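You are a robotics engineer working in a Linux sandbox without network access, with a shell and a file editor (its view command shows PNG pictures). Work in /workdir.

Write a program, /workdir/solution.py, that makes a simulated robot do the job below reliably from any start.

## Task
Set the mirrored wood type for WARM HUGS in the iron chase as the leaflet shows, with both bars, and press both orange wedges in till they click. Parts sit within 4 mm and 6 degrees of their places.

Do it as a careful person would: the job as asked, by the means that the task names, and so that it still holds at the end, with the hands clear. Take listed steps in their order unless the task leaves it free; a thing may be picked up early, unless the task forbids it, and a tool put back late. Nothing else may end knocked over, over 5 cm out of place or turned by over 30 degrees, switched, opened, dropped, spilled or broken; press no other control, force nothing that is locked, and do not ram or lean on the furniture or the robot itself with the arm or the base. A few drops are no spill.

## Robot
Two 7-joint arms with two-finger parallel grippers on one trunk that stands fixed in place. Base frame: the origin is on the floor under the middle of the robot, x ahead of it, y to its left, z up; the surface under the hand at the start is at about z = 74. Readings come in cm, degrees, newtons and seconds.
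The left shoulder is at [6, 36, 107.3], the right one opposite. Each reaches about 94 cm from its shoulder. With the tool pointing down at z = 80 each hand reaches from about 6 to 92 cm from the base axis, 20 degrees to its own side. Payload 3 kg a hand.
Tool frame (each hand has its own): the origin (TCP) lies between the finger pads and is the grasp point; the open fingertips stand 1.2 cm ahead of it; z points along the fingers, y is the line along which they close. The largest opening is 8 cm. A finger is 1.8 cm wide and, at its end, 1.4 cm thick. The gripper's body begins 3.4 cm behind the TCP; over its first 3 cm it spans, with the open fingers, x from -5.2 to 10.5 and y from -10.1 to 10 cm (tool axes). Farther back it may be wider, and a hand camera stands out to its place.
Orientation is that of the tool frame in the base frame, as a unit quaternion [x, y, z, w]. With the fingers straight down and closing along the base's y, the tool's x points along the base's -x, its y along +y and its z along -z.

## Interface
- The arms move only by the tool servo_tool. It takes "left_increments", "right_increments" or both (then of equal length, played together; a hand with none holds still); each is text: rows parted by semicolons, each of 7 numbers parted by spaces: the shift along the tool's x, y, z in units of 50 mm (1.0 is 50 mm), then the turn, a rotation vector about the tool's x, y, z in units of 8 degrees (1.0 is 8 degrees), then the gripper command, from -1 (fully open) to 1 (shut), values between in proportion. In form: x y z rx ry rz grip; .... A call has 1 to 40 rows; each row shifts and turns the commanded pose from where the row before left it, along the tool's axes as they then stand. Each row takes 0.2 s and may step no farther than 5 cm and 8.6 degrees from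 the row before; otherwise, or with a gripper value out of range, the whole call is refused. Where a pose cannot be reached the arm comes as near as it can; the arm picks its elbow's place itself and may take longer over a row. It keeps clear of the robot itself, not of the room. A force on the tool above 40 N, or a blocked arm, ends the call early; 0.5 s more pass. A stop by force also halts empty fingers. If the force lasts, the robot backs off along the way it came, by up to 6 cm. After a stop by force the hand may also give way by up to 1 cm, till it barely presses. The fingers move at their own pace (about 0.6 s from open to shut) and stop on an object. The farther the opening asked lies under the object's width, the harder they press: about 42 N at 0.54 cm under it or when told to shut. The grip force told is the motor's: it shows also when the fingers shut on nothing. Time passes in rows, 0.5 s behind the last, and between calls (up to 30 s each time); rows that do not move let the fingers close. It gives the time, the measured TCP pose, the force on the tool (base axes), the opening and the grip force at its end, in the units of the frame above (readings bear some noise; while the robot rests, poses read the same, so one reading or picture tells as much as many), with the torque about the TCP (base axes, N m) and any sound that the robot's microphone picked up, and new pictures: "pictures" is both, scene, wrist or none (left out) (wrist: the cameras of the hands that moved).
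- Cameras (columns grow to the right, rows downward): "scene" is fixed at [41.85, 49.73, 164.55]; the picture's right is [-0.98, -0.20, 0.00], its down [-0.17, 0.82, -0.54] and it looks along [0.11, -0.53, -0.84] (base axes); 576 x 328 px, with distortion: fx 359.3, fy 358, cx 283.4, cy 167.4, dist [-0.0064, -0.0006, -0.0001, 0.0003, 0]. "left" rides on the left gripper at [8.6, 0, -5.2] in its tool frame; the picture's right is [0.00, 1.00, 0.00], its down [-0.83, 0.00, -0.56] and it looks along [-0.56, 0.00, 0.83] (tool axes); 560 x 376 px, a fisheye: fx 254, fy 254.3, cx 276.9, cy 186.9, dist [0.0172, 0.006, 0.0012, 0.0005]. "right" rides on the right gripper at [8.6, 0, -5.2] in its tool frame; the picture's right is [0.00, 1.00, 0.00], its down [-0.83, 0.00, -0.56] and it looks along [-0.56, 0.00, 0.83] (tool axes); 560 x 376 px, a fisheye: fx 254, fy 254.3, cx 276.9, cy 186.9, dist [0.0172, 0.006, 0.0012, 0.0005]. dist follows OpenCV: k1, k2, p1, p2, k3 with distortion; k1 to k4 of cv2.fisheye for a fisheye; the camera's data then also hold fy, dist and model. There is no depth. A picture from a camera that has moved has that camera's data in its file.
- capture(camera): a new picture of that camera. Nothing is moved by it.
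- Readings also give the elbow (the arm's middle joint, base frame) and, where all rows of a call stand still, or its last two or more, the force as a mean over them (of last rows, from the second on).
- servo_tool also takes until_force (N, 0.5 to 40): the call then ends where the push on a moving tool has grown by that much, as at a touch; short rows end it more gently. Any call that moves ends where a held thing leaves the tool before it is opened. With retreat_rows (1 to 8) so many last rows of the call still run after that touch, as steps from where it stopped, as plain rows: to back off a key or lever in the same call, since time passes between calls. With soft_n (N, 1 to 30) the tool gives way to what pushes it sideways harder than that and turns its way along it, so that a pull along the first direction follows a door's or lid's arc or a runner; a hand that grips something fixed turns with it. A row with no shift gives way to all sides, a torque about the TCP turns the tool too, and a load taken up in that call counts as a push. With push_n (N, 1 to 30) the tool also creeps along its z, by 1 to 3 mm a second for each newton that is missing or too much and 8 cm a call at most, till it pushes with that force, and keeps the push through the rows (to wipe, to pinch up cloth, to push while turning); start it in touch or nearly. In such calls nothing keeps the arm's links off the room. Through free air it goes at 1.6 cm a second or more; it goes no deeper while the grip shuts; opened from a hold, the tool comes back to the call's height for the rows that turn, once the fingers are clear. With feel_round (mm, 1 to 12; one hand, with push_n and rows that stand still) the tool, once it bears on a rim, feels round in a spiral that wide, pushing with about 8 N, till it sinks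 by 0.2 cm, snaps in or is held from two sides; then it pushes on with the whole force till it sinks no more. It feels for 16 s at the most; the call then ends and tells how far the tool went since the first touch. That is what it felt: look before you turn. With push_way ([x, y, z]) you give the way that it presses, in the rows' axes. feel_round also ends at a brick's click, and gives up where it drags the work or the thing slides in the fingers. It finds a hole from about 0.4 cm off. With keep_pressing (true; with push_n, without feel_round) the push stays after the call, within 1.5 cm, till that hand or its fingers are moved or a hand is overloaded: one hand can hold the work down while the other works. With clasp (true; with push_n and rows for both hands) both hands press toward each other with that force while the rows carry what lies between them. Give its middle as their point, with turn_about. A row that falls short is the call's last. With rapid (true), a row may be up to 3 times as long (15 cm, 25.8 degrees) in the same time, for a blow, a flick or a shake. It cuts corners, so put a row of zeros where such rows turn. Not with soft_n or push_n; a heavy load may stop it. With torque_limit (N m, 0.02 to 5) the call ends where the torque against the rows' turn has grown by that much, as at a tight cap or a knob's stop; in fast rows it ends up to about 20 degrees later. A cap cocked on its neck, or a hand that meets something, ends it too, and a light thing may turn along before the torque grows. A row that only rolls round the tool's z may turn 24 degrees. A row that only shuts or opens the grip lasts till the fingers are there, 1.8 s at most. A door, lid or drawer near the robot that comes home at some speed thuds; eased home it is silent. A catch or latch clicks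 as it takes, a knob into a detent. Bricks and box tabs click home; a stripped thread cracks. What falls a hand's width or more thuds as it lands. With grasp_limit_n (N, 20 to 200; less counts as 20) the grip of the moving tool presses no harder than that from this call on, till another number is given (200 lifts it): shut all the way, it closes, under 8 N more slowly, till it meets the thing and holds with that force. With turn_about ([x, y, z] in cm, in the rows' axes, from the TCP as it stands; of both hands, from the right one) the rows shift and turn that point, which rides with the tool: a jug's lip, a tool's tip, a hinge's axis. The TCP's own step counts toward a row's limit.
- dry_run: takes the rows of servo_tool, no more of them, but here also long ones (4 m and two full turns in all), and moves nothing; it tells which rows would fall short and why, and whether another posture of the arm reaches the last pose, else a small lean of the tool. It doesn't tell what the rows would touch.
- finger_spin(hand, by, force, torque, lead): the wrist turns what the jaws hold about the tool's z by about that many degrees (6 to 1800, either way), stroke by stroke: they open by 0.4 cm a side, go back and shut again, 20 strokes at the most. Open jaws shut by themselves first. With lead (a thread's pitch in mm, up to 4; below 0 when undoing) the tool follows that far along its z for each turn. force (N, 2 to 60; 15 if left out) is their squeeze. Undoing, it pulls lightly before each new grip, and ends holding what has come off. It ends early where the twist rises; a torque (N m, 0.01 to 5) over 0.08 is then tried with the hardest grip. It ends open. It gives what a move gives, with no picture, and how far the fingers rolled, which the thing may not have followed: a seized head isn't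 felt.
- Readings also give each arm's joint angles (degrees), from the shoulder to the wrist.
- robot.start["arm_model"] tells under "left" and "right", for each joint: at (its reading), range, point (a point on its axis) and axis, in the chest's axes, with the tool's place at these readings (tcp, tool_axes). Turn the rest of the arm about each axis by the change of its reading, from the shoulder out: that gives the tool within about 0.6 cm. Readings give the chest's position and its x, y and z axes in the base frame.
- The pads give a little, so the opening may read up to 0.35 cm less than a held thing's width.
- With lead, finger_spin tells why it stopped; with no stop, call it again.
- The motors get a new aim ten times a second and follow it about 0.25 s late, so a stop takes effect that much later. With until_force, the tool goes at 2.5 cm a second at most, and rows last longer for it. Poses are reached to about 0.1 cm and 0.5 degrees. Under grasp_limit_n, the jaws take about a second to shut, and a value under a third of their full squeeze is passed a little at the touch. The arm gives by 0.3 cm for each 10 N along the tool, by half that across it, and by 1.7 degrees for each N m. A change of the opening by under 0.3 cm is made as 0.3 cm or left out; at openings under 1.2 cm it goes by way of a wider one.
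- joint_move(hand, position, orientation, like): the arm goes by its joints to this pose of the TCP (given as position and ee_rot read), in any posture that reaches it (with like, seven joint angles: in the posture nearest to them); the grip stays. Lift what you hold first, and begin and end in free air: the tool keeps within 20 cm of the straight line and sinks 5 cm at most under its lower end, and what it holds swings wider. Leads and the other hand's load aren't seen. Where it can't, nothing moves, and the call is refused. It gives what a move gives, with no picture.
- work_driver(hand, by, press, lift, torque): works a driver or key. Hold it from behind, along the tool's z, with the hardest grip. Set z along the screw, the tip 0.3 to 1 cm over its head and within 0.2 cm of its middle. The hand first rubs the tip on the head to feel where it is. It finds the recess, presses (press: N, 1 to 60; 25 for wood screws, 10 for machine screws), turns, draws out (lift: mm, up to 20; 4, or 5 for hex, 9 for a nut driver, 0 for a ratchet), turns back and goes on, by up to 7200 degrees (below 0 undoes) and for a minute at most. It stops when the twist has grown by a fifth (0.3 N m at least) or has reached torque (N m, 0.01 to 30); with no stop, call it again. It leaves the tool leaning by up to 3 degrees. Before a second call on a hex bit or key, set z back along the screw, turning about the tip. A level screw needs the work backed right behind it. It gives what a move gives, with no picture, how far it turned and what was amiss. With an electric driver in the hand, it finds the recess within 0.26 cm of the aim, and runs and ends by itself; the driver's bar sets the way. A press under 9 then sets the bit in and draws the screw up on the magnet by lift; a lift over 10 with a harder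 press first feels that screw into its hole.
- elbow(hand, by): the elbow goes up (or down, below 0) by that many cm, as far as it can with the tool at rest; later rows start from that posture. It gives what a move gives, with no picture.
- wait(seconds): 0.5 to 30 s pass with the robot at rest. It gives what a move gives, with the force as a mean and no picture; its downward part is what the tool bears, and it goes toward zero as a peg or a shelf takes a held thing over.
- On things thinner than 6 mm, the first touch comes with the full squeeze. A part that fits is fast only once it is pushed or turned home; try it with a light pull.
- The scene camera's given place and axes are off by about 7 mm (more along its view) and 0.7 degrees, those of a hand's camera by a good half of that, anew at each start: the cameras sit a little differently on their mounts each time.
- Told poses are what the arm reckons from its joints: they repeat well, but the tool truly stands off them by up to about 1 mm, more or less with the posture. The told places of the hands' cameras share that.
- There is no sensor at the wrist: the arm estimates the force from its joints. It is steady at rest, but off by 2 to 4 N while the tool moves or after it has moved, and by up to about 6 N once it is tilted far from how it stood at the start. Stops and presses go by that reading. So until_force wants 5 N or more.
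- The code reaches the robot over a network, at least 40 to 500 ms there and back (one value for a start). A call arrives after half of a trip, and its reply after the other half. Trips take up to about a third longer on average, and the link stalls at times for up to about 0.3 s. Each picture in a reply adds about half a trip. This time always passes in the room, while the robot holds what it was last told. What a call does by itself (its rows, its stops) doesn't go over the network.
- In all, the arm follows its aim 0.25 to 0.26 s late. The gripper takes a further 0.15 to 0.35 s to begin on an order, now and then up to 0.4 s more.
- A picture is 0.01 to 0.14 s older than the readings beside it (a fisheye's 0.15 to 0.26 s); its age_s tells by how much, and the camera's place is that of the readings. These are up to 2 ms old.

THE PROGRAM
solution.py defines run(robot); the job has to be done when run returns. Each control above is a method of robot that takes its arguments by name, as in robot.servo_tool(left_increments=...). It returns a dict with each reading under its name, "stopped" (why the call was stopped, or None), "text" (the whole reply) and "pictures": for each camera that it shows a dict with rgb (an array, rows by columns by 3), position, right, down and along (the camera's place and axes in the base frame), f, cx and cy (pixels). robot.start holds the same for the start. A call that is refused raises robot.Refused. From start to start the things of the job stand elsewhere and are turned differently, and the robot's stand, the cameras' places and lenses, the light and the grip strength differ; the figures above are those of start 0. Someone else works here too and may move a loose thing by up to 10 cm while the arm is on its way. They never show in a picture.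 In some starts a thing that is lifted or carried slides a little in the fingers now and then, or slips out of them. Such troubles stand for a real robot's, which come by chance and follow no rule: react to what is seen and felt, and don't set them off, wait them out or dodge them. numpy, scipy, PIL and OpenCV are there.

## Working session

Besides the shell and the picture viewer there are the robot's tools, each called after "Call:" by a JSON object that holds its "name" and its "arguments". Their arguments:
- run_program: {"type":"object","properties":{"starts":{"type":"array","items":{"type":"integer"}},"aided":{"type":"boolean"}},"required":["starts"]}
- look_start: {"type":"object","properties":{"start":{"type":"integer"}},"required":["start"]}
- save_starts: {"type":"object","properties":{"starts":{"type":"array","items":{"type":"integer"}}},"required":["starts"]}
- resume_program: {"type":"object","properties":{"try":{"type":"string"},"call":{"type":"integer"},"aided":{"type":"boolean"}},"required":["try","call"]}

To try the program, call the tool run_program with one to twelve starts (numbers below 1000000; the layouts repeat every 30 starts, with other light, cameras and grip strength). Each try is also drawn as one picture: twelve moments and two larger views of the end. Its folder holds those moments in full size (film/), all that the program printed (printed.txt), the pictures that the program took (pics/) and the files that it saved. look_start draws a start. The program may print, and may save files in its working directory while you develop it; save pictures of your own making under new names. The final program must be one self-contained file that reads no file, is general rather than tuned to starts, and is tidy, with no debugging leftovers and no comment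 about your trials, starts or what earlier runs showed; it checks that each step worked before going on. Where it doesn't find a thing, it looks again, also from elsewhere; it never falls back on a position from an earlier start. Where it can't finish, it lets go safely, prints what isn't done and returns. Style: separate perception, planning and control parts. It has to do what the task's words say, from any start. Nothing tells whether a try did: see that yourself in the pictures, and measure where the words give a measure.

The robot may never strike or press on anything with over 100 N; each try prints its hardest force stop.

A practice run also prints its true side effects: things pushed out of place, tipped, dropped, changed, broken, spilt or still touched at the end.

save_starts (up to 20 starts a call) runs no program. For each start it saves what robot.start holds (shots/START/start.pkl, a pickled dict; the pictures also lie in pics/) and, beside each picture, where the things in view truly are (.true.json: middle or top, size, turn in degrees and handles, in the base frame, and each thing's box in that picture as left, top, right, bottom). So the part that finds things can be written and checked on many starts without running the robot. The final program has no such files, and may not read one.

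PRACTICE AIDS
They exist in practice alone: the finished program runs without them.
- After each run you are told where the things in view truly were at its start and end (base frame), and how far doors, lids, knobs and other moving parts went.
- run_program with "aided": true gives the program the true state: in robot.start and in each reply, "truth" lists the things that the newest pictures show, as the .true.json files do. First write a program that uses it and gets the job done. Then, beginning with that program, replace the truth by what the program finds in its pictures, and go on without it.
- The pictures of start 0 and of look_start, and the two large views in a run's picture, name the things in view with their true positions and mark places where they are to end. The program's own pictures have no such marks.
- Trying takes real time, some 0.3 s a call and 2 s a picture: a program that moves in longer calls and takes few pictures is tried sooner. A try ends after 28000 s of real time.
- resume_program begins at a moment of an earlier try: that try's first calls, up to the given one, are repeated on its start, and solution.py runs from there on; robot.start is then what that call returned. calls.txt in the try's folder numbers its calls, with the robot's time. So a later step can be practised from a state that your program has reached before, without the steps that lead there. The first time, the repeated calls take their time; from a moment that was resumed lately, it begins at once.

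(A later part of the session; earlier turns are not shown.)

```bash
cd /workdir && ls -la . src dev && cat src/00_head.py src/10_geometry.py src/20_kit.py src/22_shapes.py && wc src/*
```

```text
.:
total 48
drwxr-xr-x  9 agent agent 4096 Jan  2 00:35 .
drwxr-xr-x 22 root  root  4096 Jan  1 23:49 ..
drwxr-xr-x  2 agent agent 4096 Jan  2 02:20 dev
drwxr-xr-x  2 agent agent 4096 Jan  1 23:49 pics
drwxr-xr-x 22 agent agent 4096 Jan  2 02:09 runs
drwxr-xr-x 32 agent agent 4096 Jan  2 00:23 shots
-rw-r--r--  1 agent agent 8412 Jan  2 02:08 solution.py
drwxr-xr-x  2 agent agent 4096 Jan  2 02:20 src
drwxr-xr-x  3 agent agent 4096 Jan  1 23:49 start0
drwxr-xr-x  2 agent agent 4096 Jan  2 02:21 tmp

dev:
total 64
drwxr-xr-x 2 agent agent 4096 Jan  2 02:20 .
drwxr-xr-x 9 agent agent 4096 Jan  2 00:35 ..
-rw-r--r-- 1 agent agent 2101 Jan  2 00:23 base.py
-rw-r--r-- 1 agent agent 1655 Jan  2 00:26 cam.py
-rw-r--r-- 1 agent agent 4908 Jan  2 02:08 collect.py
-rw-r--r-- 1 agent agent 2786 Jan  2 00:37 ctl0.py
-rw-r--r-- 1 agent agent 3492 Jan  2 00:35 fitlab.py
-rw-r--r-- 1 agent agent 1042 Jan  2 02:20 lib.py
-rw-r--r-- 1 agent agent 1962 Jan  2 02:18 mkglyphs.py
-rw-r--r-- 1 agent agent 1677 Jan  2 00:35 t_cal.py
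-rw-r--r-- 1 agent agent 2538 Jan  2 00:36 t_cal2.py
-rw-r--r-- 1 agent agent 3119 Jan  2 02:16 t_colour.py
-rw-r--r-- 1 agent agent 1335 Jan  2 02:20 t_fix.py
-rw-r--r-- 1 agent agent 2562 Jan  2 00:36 t_glyph.py
-rw-r--r-- 1 agent agent 1145 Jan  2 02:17 t_poly.py

src:
total 56
drwxr-xr-x 2 agent agent  4096 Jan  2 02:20 .
drwxr-xr-x 9 agent agent  4096 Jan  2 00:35 ..
-rw-r--r-- 1 agent agent   489 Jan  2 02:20 00_head.py
-rw-r--r-- 1 agent agent  3382 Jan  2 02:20 10_geometry.py
-rw-r--r-- 1 agent agent   994 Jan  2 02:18 20_kit.py
-rw-r--r-- 1 agent agent  5251 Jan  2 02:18 21_glyphs.py
-rw-r--r-- 1 agent agent  5121 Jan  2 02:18 22_shapes.py
-rw-r--r-- 1 agent agent 17002 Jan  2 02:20 30_view.py
"""Sets the wood type for WARM HUGS in the iron chase and locks it with the two wedges.

Lengths are in cm and angles in degrees.  The file has five parts: the geometry of
the kit, perception, planning, control, and the job that ties them together.
"""
import itertools

import cv2
import numpy as np
from numpy.lib.stride_tricks import sliding_window_view
from scipy.optimize import linear_sum_assignment
from scipy.spatial import ConvexHull
from scipy.spatial.transform import Rotation


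# =============================================================================
# Geometry
# =============================================================================

X, Y, Z = np.eye(3)


def vec(*values):
    return np.array(values, float)


def unit(v):
    return v / (np.linalg.norm(v, axis=-1, keepdims=True) + 1e-12)


def turn(axis, angle):
    return Rotation.from_rotvec(np.asarray(axis, float) * np.radians(angle)).as_matrix()


def turn_vector(matrix):
    return Rotation.from_matrix(matrix).as_rotvec(degrees=True)


def angle_between(a, b):
    return float(np.degrees(np.arccos(np.clip(unit(a) @ unit(b), -1, 1))))


def heading(v):
    return float(np.degrees(np.arctan2(v[1], v[0])))


def wrap(angle, period=360):
    return (angle + period / 2) % period - period / 2


def corners(size):
    return np.array(list(itertools.product((-0.5, 0.5), repeat=3))) * size


class Pose:
    """A rigid placement; the columns of R are its axes."""

    def __init__(self, p=(0, 0, 0), R=None):
        self.p = np.array(p, float)
        self.R = np.eye(3) if R is None else np.array(R, float)

    def __matmul__(self, other):
        if isinstance(other, Pose):
            return Pose(self.R @ other.p + self.p, self.R @ other.R)
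        return np.asarray(other, float) @ self.R.T + self.p

    def inverse(self):
        return Pose(-self.R.T @ self.p, self.R.T)

    def shifted(self, by):
        return Pose(self.p + by, self.R)

    def at_height(self, z):
        return Pose((self.p[0], self.p[1], z), self.R)

    def nudged(self, step):
        """Shifted by step[:3] and turned about its origin by step[3:] (radians)."""
        return Pose(self.p + step[:3], Rotation.from_rotvec(step[3:]).as_matrix() @ self.R)


class Box:
    def __init__(self, pose, size):
        self.pose, self.size = pose, np.array(size, float)

    def moved(self, frame):
        return Box(frame @ self.pose, self.size)

    def corners(self):
        return self.pose @ corners(self.size)

    def grown(self, margin):
        return Box(self.pose, self.size + 2 * margin)

    def covers(self, points, margin=0.0):
        """Which of the points lie over or under this box."""
        local = self.pose.inverse() @ points
        return (np.abs(local[..., :2]) < self.size[:2] / 2 + margin).all(-1)

    def blocks(self, eye, points):
        """Which of the points this box hides from the eye."""
        start = (eye - self.pose.p) @ self.pose.R
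        way = (points - eye) @ self.pose.R + 1e-9
        a, b = (-self.size / 2 - start) / way, (self.size / 2 - start) / way
        enter, leave = np.minimum(a, b).max(-1), np.maximum(a, b).min(-1)
        return (enter < leave) & (enter > 0) & (enter < 0.995)

    def gap(self, other):
        """A lower bound of the distance to another box, below zero where they overlap."""
        a, b = self.pose.R.T, other.pose.R.T
        crossed = np.cross(a[:, None], b[None]).reshape(9, 3)
        axes = np.vstack([a, b, unit(crossed[np.linalg.norm(crossed, axis=1) > 1e-3])])
        reach = np.abs(axes @ a.T) @ self.size / 2 + np.abs(axes @ b.T) @ other.size / 2
        return float((np.abs(axes @ (other.pose.p - self.pose.p)) - reach).max())


def span(x, y, z):
    """The box between these limits on each axis."""
    limits = np.array([x, y, z], float)
    return Box(Pose(limits.mean(1)), np.ptp(limits, axis=1))


# =============================================================================
# The kit and the form on the leaflet
#
# A part's x is its width or length, its y points to the head of the form and its z up.
# The chase's origin is the middle of its bed; its x points to the head rail.
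# =============================================================================

DEPTH, BODY, RELIEF = 3.6, 2.1, 0.2
BAR = (15.4, 1.2, 1.7)
RAIL, BED, BOARD = 1.2, 0.4, 0.6
INNER, OUTER = (5.6, 7.8), (6.9, 9.1)
RIBS = (-6.35, -2.05, 2.05, 6.35)

# The rows from left to right, as the type lies mirrored in the chase, with their widths.
FIRST_ROW = {"heart": 2.2, "M": 3.6, "R": 2.6, "A": 3.0, "W": 4.0}
SECOND_ROW = {"snowflake": 3.2, "S": 2.1, "G": 2.7, "U": 2.5, "H": 2.9, "fir": 2.0}

LEAFLET_SIZE, LEAFLET_LEAN = (42.0, 31.0), 31.0
LEAFLET_PANEL = (8.6, 6.2)
LEAFLET_PANELS = [(14.7, 19.2), (4.7, 19.2), (-5.2, 19.2), (-15.4, 19.2),
                  (14.7, 5.9), (4.7, 5.9), (-5.2, 7.2), (-15.4, 6.5)]

def edge_samples(a, b, first, second, step=0.25, margin=0.15):
    """Rows of point, direction and the two faces' normals along the edge from a to b."""
    a, b = np.asarray(a, float), np.asarray(b, float)
    length = np.linalg.norm(b - a)
    count = max(1, int(round((length - 2 * margin) / step)) + 1)
    along = np.linspace(margin, length - margin, count) if count > 1 else vec(length / 2)
    way = (b - a) / length
    return np.hstack([a + along[:, None] * way, np.tile(np.r_[way, first, second], (count, 1))])


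def solid_edges(vertices):
    planes = np.unique(ConvexHull(vertices).equations.round(6) + 0.0, axis=0)
    touching = np.abs(vertices @ planes[:, :3].T + planes[:, 3]) < 1e-4
    rows = []
    for i, j in itertools.combinations(range(len(planes)), 2):
        ends = vertices[touching[:, i] & touching[:, j]]
        if len(ends) == 2:
            rows.append(edge_samples(*ends, planes[i, :3], planes[j, :3]))
    return np.vstack(rows)


def outline_edges(loops, height):
    rows = []
    for index, loop in enumerate(loops):
        after = np.roll(loop, -1, axis=0)
        area = np.sum(loop[:, 0] * after[:, 1] - loop[:, 1] * after[:, 0])
        outward = np.sign(area) * (1 if index == 0 else -1)
        for a, b in zip(loop, after):
            if np.linalg.norm(b - a) > 0.12:
                side = unit(np.cross(np.r_[b - a, 0], Z)) * outward
                rows.append(edge_samples((*a, height), (*b, height), Z, side, 0.2, 0.08))
    return np.vstack(rows)


class Shape:
    """A convex part: its corners, its edges and, on a block, the raised glyph."""

    def __init__(self, kind, colour, vertices, glyph=None):
        self.kind, self.colour, self.vertices = kind, colour, vertices
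        self.size = np.ptp(vertices, axis=0)
        self.edges = solid_edges(vertices)
        self.solids = [Box(Pose(), self.size)]
        self.loops = []
        if glyph:
            self.loops = [np.array([pair.split(",") for pair in loop.split()], float) / 100
                          for loop in glyph.split("/")]
            self.outline = outline_edges(self.loops, BODY / 2 + RELIEF)
            limits = zip(self.loops[0].min(0), self.loops[0].max(0))
            self.solids.append(span(*limits, (BODY / 2, BODY / 2 + RELIEF)))

    def resting(self, place, R, ground):
        """The pose with these axes whose lowest corner touches the ground."""
        return Pose((place[0], place[1], ground - (self.vertices @ R.T)[:, 2].min()), R)


BLOCKS = {name: Shape("block", "wood", corners((width, DEPTH, BODY)), GLYPHS[name])
          for name, width in {**FIRST_ROW, **SECOND_ROW}.items()}
WEDGE = Shape("wedge", "orange", np.array(
    [(x, side * half, z) for x in (-1.8, 1.8) for side in (-1, 1)
     for half, z in ((0.7, 1.0), (0.7, -0.1), (0.4, -1.0))]))
WEDGES = ["left wedge", "right wedge"]
SHAPES = {**BLOCKS, "reglet": Shape("bar", "brown", corners(BAR)),
          "foot stick": Shape("bar", "blue", corners(BAR)), **dict.fromkeys(WEDGES, WEDGE)}


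def lay_out_form():
    """Each part's place in the chase, in the order of the leaflet's steps."""
    places, upright = {}, turn(Z, -90)
    head = INNER[0]
    for row, bar in ((FIRST_ROW, "reglet"), (SECOND_ROW, "foot stick")):
        left = INNER[1]
        for name, width in row.items():
            places[name] = Pose((head - DEPTH / 2, left - width / 2, BODY / 2), upright)
            left -= width
        places[bar] = Pose((head - DEPTH - BAR[1] / 2, 0, BAR[2] / 2), upright)
        head -= DEPTH + BAR[1]
    for name, y in zip(WEDGES, (np.mean(RIBS[2:]), np.mean(RIBS[:2]))):
        places[name] = Pose(((head - INNER[0]) / 2, y, WEDGE.size[2] / 2), upright)
    return places


def chase_model():
    """The solids of the chase and the upper edges of its rails."""
    (ix, iy), (ox, oy) = INNER, OUTER
    solids = [span((-ox, ox), (-oy, oy), (-BED, 0))]
    solids += [span((-ix, 0.6 - ix), (y - 0.23, y + 0.23), (0, RAIL)) for y in RIBS]
    edges = []
    for s in (-1, 1):
        solids += [span((s * ix, s * ox), (-oy, oy), (0, RAIL)),
                   span((-ox, ox), (s * iy, s * oy), (0, RAIL))]
        for x, y, out in ((ox, oy, s), (ix, iy, -s)):
            edges += [edge_samples((s * x, -y, RAIL), (s * x, y, RAIL), Z, out * X, 0.4),
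                      edge_samples((-x, s * y, RAIL), (x, s * y, RAIL), Z, out * Y, 0.4)]
    return solids, np.vstack(edges)


PLACES = lay_out_form()
CHASE_SOLIDS, CHASE_EDGES = chase_model()

HAND_BODY = [span((-2.3, 2.3), (-10.2, 10.2), (-11, -3.4)),
             span((2.3, 9.4), (-2.5, 2.5), (-11, -4.8)),
             span((9.4, 11.2), (-2.5, 2.5), (-11, -6.0)),
             span((-5.3, -2.3), (-5, 5), (-11, -4.5)),
             span((-7, 7), (-7, 7), (-30, -11))]
TIP = 1.2


def finger_solids(opening):
    half = opening / 2
    return [box for s in (-1, 1) for box in (
        span((-0.9, 0.9), (s * half, s * (half + 1.45)), (-0.6, TIP)),
        span((-1.2, 1.2), (s * (half + 0.3), s * (half + 2.9)), (-3.4, -0.6)))]


def hand_solids(tool, opening):
    return [box.moved(tool) for box in finger_solids(opening) + HAND_BODY]


   14    71   489 src/00_head.py
  107   386  3382 src/10_geometry.py
   22   157   994 src/20_kit.py
   72   673  5251 src/21_glyphs.py
  118   689  5121 src/22_shapes.py
  356  2130 17002 src/30_view.py
  689  4106 32239 total
```

```bash
cd /workdir && cat src/30_view.py
```

```text
# =============================================================================
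# Perception
# =============================================================================

# Each paint runs along a line of (log red/green, log blue/green), from glare to deep shade.
PAINTS = {
    "ink": [(0.24, -0.06), (1.2, 0.0)],
    "wood": [(0.17, -0.34), (0.26, -0.58), (0.31, -0.9)],
    "brown": [(0.28, -0.27), (0.43, -0.5)],
    "orange": [(0.53, -0.55), (0.6, -0.8), (0.68, -1.3)],
    "blue": [(-0.1, 0.13), (-0.35, 0.33)],
    "green": [(-0.14, -0.15), (-0.22, -0.22), (-0.3, -0.26)],
    "table": [(0.06, -0.14), (0.12, -0.23)],
    "iron": [(-0.01, 0.02), (0.02, -0.03)],
}
CHROMA = np.arange(-1.6, 1.6, 0.02)
CONTRAST = np.array([[0.33, 0.34, 0.33], [1.2, -1.2, 0], [0.4, 0.4, -0.8]], np.float32)


def paint_tables():
    """For every chromaticity, how likely it is to be each of the paints."""
    grid = np.stack(np.meshgrid(CHROMA, CHROMA, indexing="ij"), -1)
    distance = {}
    for name, line in PAINTS.items():
        stops = np.vstack([np.linspace(a, b, 25) for a, b in zip(line, line[1:])])
        distance[name] = ((grid[:, :, None] - stops) ** 2).sum(-1).min(-1)
    nearest = np.min(list(distance.values()), axis=0)
    odds = {name: np.exp((nearest - d) / (2 * 0.05 ** 2)) for name, d in distance.items()}
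    total = sum(odds.values())
    return {name: (value / total).astype(np.float32) for name, value in odds.items()}


PAINT_TABLES = paint_tables()


class Camera:
    """What has been learnt about a hand's camera: how it sits and its colour cast."""

    def __init__(self):
        self.mount = Pose()
        self.cast = np.zeros(2)


class View:
    """One picture of a hand's fisheye camera, with the hands as they stood."""

    def __init__(self, picture, camera, tool, hands):
        self.lens, self.camera, self.tool, self.hands = picture, camera, tool, hands
        left, _, right = np.linalg.svd(np.array([picture[k] for k in ("right", "down", "along")]).T)
        self.told = Pose(picture["position"], left @ right)
        raw = picture["rgb"].astype(np.float32)
        self.rgb = cv2.GaussianBlur(raw, (0, 0), 0.6)
        soft = np.log(cv2.GaussianBlur(raw, (0, 0), 1.0) + 4)
        chroma = soft[..., [0, 2]] - soft[..., [1]]
        green = (chroma[..., 0] < -0.12) & (chroma[..., 1] < -0.05) & (raw[..., 1] > 25)
        if green.sum() > 8000:
            camera.cast = np.median(chroma[green], axis=0) - PAINTS["green"][1]
        cells = (chroma - camera.cast - CHROMA[0]) / (CHROMA[1] - CHROMA[0])
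        self.cells = tuple(np.moveaxis(np.clip(np.rint(cells), 0, len(CHROMA) - 1), -1, 0).astype(int))
        red, blue = np.moveaxis(self.rgb[..., [0, 2]] * np.exp(-camera.cast), -1, 0)
        self.ink = ((red + blue - 2 * self.rgb[..., 1]) / (self.rgb.mean(-1) + 30)).astype(np.float32)
        self.painted = {}

    @property
    def pose(self):
        return self.told @ self.camera.mount

    def paint(self, *names):
        """How much each pixel looks like one of these paints."""
        if names not in self.painted:
            self.painted[names] = sum(PAINT_TABLES[name] for name in names)[self.cells]
        return self.painted[names]

    def project(self, points):
        local, k = self.pose.inverse() @ points, self.lens["dist"]
        radius = np.hypot(local[..., 0], local[..., 1]) + 1e-12
        t = np.arctan2(radius, local[..., 2])
        t2 = t * t
        scale = t * (1 + t2 * (k[0] + t2 * (k[1] + t2 * (k[2] + t2 * k[3])))) / radius
        return (local[..., :2] * scale[..., None] * (self.lens["f"], self.lens["fy"])
                + (self.lens["cx"], self.lens["cy"]))

    def shows(self, points, solids=()):
        """Which points are in the picture and hidden neither by a hand nor by the solids."""
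        pixels, (rows, columns) = self.project(points), self.ink.shape
        seen = np.linalg.norm(pixels - (self.lens["cx"], self.lens["cy"]), axis=-1) < columns / 2 - 12
        seen &= (pixels[..., 1] > 4) & (pixels[..., 1] < rows - 5)
        eye = self.pose.p
        for box in (*self.hands, *solids):
            seen[seen] = ~box.blocks(eye, points[seen])
        return seen

    def detail(self, points):
        """Pixels per cm on a level surface at these points."""
        way = self.pose.p - points
        distance = np.linalg.norm(way, axis=-1)
        return self.lens["f"] / distance * np.sqrt(np.abs(way[..., 2]) / distance)


def read(image, pixels):
    """The image's values at an array of pixel positions."""
    flat = pixels.reshape(len(pixels), -1, 2).astype(np.float32)
    values = cv2.remap(image, flat, None, cv2.INTER_LINEAR)
    return values.reshape(pixels.shape[:-1] + image.shape[2:])


def grid_on(plane, half, scale):
    """Points on a pose's x-y plane, this many to the cm, indexed by x and then y."""
    ticks = [np.arange(-int(h * scale), int(h * scale) + 1) / scale for h in np.broadcast_to(half, 2)]
    x, y = np.meshgrid(*ticks, indexing="ij")
    return plane @ np.stack([x, y, np.zeros_like(x)], -1)


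class Chart:
    """A picture redrawn on a plane."""

    def __init__(self, view, plane, half, scale, solids=()):
        self.scale = scale
        self.points = grid_on(plane, half, scale)
        self.pixels = view.project(self.points)
        coarse = view.shows(self.points[::2, ::2], solids)
        self.open = coarse.repeat(2, 0).repeat(2, 1)[:len(self.points), :self.points.shape[1]]

    def __call__(self, image):
        return read(image, self.pixels) * self.open


def disc(diameter):
    return cv2.getStructuringElement(cv2.MORPH_ELLIPSE, (int(diameter) | 1,) * 2)


def patches(mask, opening):
    """The connected parts of a mask once thinner things are removed, largest first."""
    mask = cv2.morphologyEx(mask.astype(np.uint8), cv2.MORPH_OPEN, disc(opening))
    count, labels, stats, _ = cv2.connectedComponentsWithStats(mask)
    order = sorted(range(1, count), key=lambda i: -stats[i, cv2.CC_STAT_AREA])
    return [labels == i for i in order[:25]]


def rectangle_round(points):
    """The smallest level rectangle round the points, with its y along the longer side."""
    middle, sides, angle = cv2.minAreaRect(points[:, :2].astype(np.float32))
    angle = wrap(angle + (90 if sides[0] > sides[1] else 0), 180)
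    return Pose((*middle, points[0, 2]), turn(Z, angle)), sorted(sides)


def correlation(a, b, weight):
    """The weighted correlation of two arrays over their last axis."""
    total = weight.sum(-1, keepdims=True) + 1e-9
    a, b = (v - (v * weight).sum(-1, keepdims=True) / total for v in (a, b))
    return (a * b * weight).sum(-1) / np.sqrt((a * a * weight).sum(-1) * (b * b * weight).sum(-1) + 1e-9)


# --- Fitting a model's edges to a picture ------------------------------------

class Evidence:
    """Edge points found in a picture, each a measure of the model's shift across it."""

    def __init__(self, points, slopes, offsets, weights):
        self.points, self.slopes, self.offsets, self.weights = points, slopes, offsets, weights

    def rows(self, centre):
        """How a shift and a turn about the centre move each edge, in pixels."""
        return np.hstack([self.slopes, np.cross(self.points - centre, self.slopes)])

    def support(self):
        """The share of the visible edges that lie where the model has them."""
        return float((self.weights * np.exp(-0.5 * (self.offsets / 1.2) ** 2)).sum()
                     / max(len(self.weights), 15))


def find_edges(view, pose, edges, reach, solids, paints=None, rim_only=False):
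    """Searches across each visible edge; without paints the edges are those of ink."""
    points = pose @ edges[:, :3]
    way, first, second = (edges[:, i:i + 3] @ pose.R.T for i in (3, 6, 9))
    ray = unit(view.pose.p - points)
    facing = np.stack([(ray * first).sum(1), (ray * second).sum(1)])
    rim = (facing.max(0) > 0) & (facing.min(0) <= 0)
    seen = rim | ((facing.min(0) > 0.15) & (not rim_only)) if paints else facing[0] > 0.2
    seen &= view.shows(points, solids)
    if not seen.any():
        return Evidence(points[:0], points[:0], np.zeros(0), np.zeros(0))
    outward = (first + second if paints else second)[seen]
    points, way, rim = points[seen], way[seen], rim[seen]
    moved = view.project(points + np.vstack([np.zeros(3), np.eye(3) * 1e-3])[:, None])
    pixels, slope = moved[0], np.moveaxis(moved[1:] - moved[0], 0, -1) / 1e-3
    along = unit(np.einsum("nij,nj->ni", slope, way))
    across = along[:, ::-1] * (1, -1)
    across *= np.sign(np.einsum("ni,nij,nj->n", across, slope, outward) + 1e-9)[:, None]

    steps = np.arange(-reach - 3, reach + 3.1, 0.5)
    strip = (pixels[:, None, None] + steps[:, None, None] * across[:, None, None]
             + vec(-1.5, 0, 1.5)[:, None] * along[:, None, None])
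    if paints:
        colour, member = read(view.rgb, strip).mean(2), read(view.paint(*paints), strip).mean(2)
        change = np.linalg.norm((colour[:, 7:-3] - colour[:, 3:-7]) @ CONTRAST.T, axis=2)
        strength = change / (colour.mean((1, 2))[:, None] + 20)
        inside, outside = member[:, :-10], member[:, 10:]
        trust = 0.1 + 0.9 * np.where(rim[:, None], np.clip(inside - outside, 0, 1), inside * outside)
    else:
        ink = read(view.ink, strip).mean(2)
        strength, trust = np.clip(ink[:, 3:-7] - ink[:, 7:-3], 0, None) * 1.5, np.ones((len(ink), 1))
    steps, every = steps[5:-5], np.arange(len(points))
    merit = np.sqrt(strength) * trust * np.exp(-0.5 * (steps / (0.6 * reach)) ** 2)
    peak = (strength[:, 1:-1] >= strength[:, :-2]) & (strength[:, 1:-1] > strength[:, 2:])
    best = (merit[:, 1:-1] * peak).argmax(1) + 1
    before, at, after = (strength[every, best + i] for i in (-1, 0, 1))
    offsets = steps[best] + np.clip(0.25 * (before - after) / (before - 2 * at + after - 1e-9), -0.25, 0.25)
    weights = np.clip(at / 0.12, 0, 1) * np.broadcast_to(trust, strength.shape)[every, best] * peak.any(1)
    return Evidence(points, np.einsum("ni,nij->nj", across, slope), offsets, weights)


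def solve(rows, offsets, weights, reach, stiffness, slack):
    """The robust least-squares step, held by a prior that would like it to be slack."""
    step = np.zeros(rows.shape[1])
    for scale in (1.0, 0.5, 0.3, 0.3):
        robust = weights / (1 + ((offsets - rows @ step) / (scale * reach)) ** 2) ** 2
        step = np.linalg.solve((rows.T * robust) @ rows + stiffness,
                               (rows.T * robust) @ offsets + stiffness @ slack)
    return step


class Prior:
    """Where a thing is expected, and how surely along and about the given axes."""

    def __init__(self, pose, shift, tilt, axes=np.eye(3)):
        self.pose = pose
        frame = np.kron(np.eye(2), axes)
        self.stiffness = frame @ np.diag(np.r_[shift, np.radians(tilt)] ** -2.0) @ frame.T

    def slack(self, pose):
        return np.r_[self.pose.p - pose.p, np.radians(turn_vector(self.pose.R @ pose.R.T))]


def fit(gather, prior, reaches, start=None):
    """Moves a model until its edges lie on the picture's; gives its pose and support."""
    pose = start or prior.pose
    for reach in reaches:
        found = gather(pose, reach)
        rows = np.vstack([e.rows(pose.p) for e in found])
        offsets, weights = (np.concatenate([getattr(e, k) for e in found]) for k in ("offsets", "weights"))
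        pose = pose.nudged(solve(rows, offsets, weights, reach, prior.stiffness, prior.slack(pose)))
    return pose, float(np.mean([e.support() for e in gather(pose, 2)]))


PART_PAINTS = {"wood": ("wood", "brown", "ink"), "brown": ("brown", "orange"),
               "orange": ("orange", "brown"), "blue": ("blue",)}
CHASE_PAINTS = ("iron", "table")
CHASE_RIM = solid_edges(corners((2 * OUTER[0], 2 * OUTER[1], RAIL + BED)) + (RAIL - BED) / 2 * Z)[::2]


def fit_part(views, shape, prior, solids, reaches=(8, 5, 3, 2, 2)):
    def gather(pose, reach):
        found = []
        for view in views:
            relief = [box.moved(pose) for box in shape.solids[1:]]
            found.append(find_edges(view, pose, shape.edges, reach, solids + relief, PART_PAINTS[shape.colour]))
            if shape.loops:
                found.append(find_edges(view, pose, shape.outline, reach, solids))
        return found
    return fit(gather, prior, reaches)


def chase_edges(view, chase, reach, solids):
    """Far from the fit only the chase's rim against the board is unmistakable."""
    if reach > 4:
        return find_edges(view, chase, CHASE_RIM, reach, solids, CHASE_PAINTS, rim_only=True)
    return find_edges(view, chase, CHASE_EDGES, reach, solids, CHASE_PAINTS)


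def fit_chase(view, chase, solids):
    prior = Prior(chase, (0.3, 0.3, 0.03), (0.1, 0.1, 2))
    return fit(lambda pose, reach: [chase_edges(view, pose, reach, solids)], prior, (10, 6, 4, 3, 2, 2))


def calibrate(views, chase, height_doubt):
    """Fits a camera's mount together with the chase that its views show."""
    camera = views[0].camera
    prior = Prior(chase, (2, 2, height_doubt), (0.02, 0.02, 10))
    mount_prior = Prior(Pose(), (0.15, 0.15, 0.15), (0.25, 0.25, 0.25))
    stiffness = np.zeros((12, 12))
    stiffness[:6, :6], stiffness[6:, 6:] = prior.stiffness, mount_prior.stiffness
    for reach in (24, 16, 10, 6, 4, 3, 2, 2):
        found = [chase_edges(view, chase, reach, []) for view in views]
        rows = np.vstack([np.hstack([e.rows(chase.p), -e.rows(view.pose.p) @ np.kron(np.eye(2), view.told.R)])
                          for e, view in zip(found, views)])
        offsets, weights = (np.concatenate([getattr(e, k) for e in found]) for k in ("offsets", "weights"))
        slack = np.r_[prior.slack(chase), mount_prior.slack(camera.mount)]
        step = solve(rows, offsets, weights * 0.2, reach, stiffness, slack)
        chase, camera.mount = chase.nudged(step[:6]), camera.mount.nudged(step[6:])
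    return chase, float(np.mean([e.support() for e in found]))


# --- The board, the chase and the leaflet ------------------------------------

def mosaic(views, height, paints):
    """How much the table's places look like these paints, taken from all the views."""
    total, weight = 0, 1e-6
    for view in views:
        chart = Chart(view, Pose((60, 0, height)), (45, 70), 2)
        share = view.detail(chart.points) ** 4 * chart.open
        total, weight = total + share * chart(view.paint(*paints)), weight + share
    return chart, total / weight


def find_board(views, height):
    chart, green = mosaic(views, height, ["green"])
    found = patches(green > 0.5, 5)
    if not found or found[0].sum() < 600 * chart.scale ** 2:
        return None
    pose, sides = rectangle_round(chart.points[found[0]])
    return Box(pose.shifted(-BOARD / 2 * Z), (sides[0] + 0.5, sides[1] + 0.5, BOARD))


def find_chase(views, board):
    """The grey patch of the chase's size on the board, with its foot towards the robot."""
    top = board.pose.p[2] + BOARD / 2
    chart, grey = mosaic(views, top + 1.0, CHASE_PAINTS)
    for patch in patches((grey > 0.5) & board.covers(chart.points, -1.0), 13):
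        pose, sides = rectangle_round(chart.points[patch])
        if np.abs(np.array(sides) - 2 * np.array(OUTER)).max() < 3:
            return pose.at_height(top + BED)
    return None


def find_leaflet(views, board):
    """Matches the leaflet's dark panels on planes that lean behind the board."""
    width, height = LEAFLET_SIZE
    pattern = grid_on(Pose((13, 0, 0)), (12, width / 2 - 1), 1.5)
    dark = sum((np.abs(pattern[..., :2] - (up, left)) < np.array(LEAFLET_PANEL[::-1]) / 2).all(-1)
               for left, up in LEAFLET_PANELS).astype(np.float32)
    dark = cv2.GaussianBlur(dark, (0, 0), 0.7)
    shade = [-np.log(cv2.GaussianBlur(view.rgb.mean(-1), (0, 0), 2) + 20) for view in views]
    foot = board.pose.shifted(-BOARD / 2 * Z)

    def match(back, yaw):
        sheet = foot @ Pose((back, 0, 0), turn(Z, yaw) @ turn(Y, LEAFLET_LEAN - 90))
        score = weight = 0
        for view, image in zip(views, shade):
            chart = Chart(view, sheet @ Pose((13, 0, 0)), (12, width / 2 + 17), 1.5)
            values, seen = (np.moveaxis(sliding_window_view(a, dark.shape[1], axis=1), 1, 0).reshape(-1, dark.size)
                            for a in (chart(image), chart.open))
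            score, weight = score + correlation(values, dark.ravel(), seen) * seen.sum(1), weight + seen.sum(1)
        score = score / np.maximum(weight, dark.size / 2)
        side = (score.argmax() - (len(score) - 1) / 2) / 1.5
        return score.max(), back, yaw, sheet @ Pose((0, side, 0))

    def best(backs, yaws):
        return max((match(back, yaw) for back in backs for yaw in yaws), key=lambda m: m[0])

    _, back, yaw, _ = best(board.size[0] / 2 + np.arange(0, 15, 1.5), (-12, -6, 0, 6, 12))
    score, _, _, sheet = best(back + np.arange(-1.2, 1.3, 0.4), yaw + np.arange(-4.5, 5, 1.5))
    thickness = 10
    return Box(sheet @ Pose((height / 2, 0, -thickness / 2)), (height, width, thickness)) if score > 0.4 else None
```

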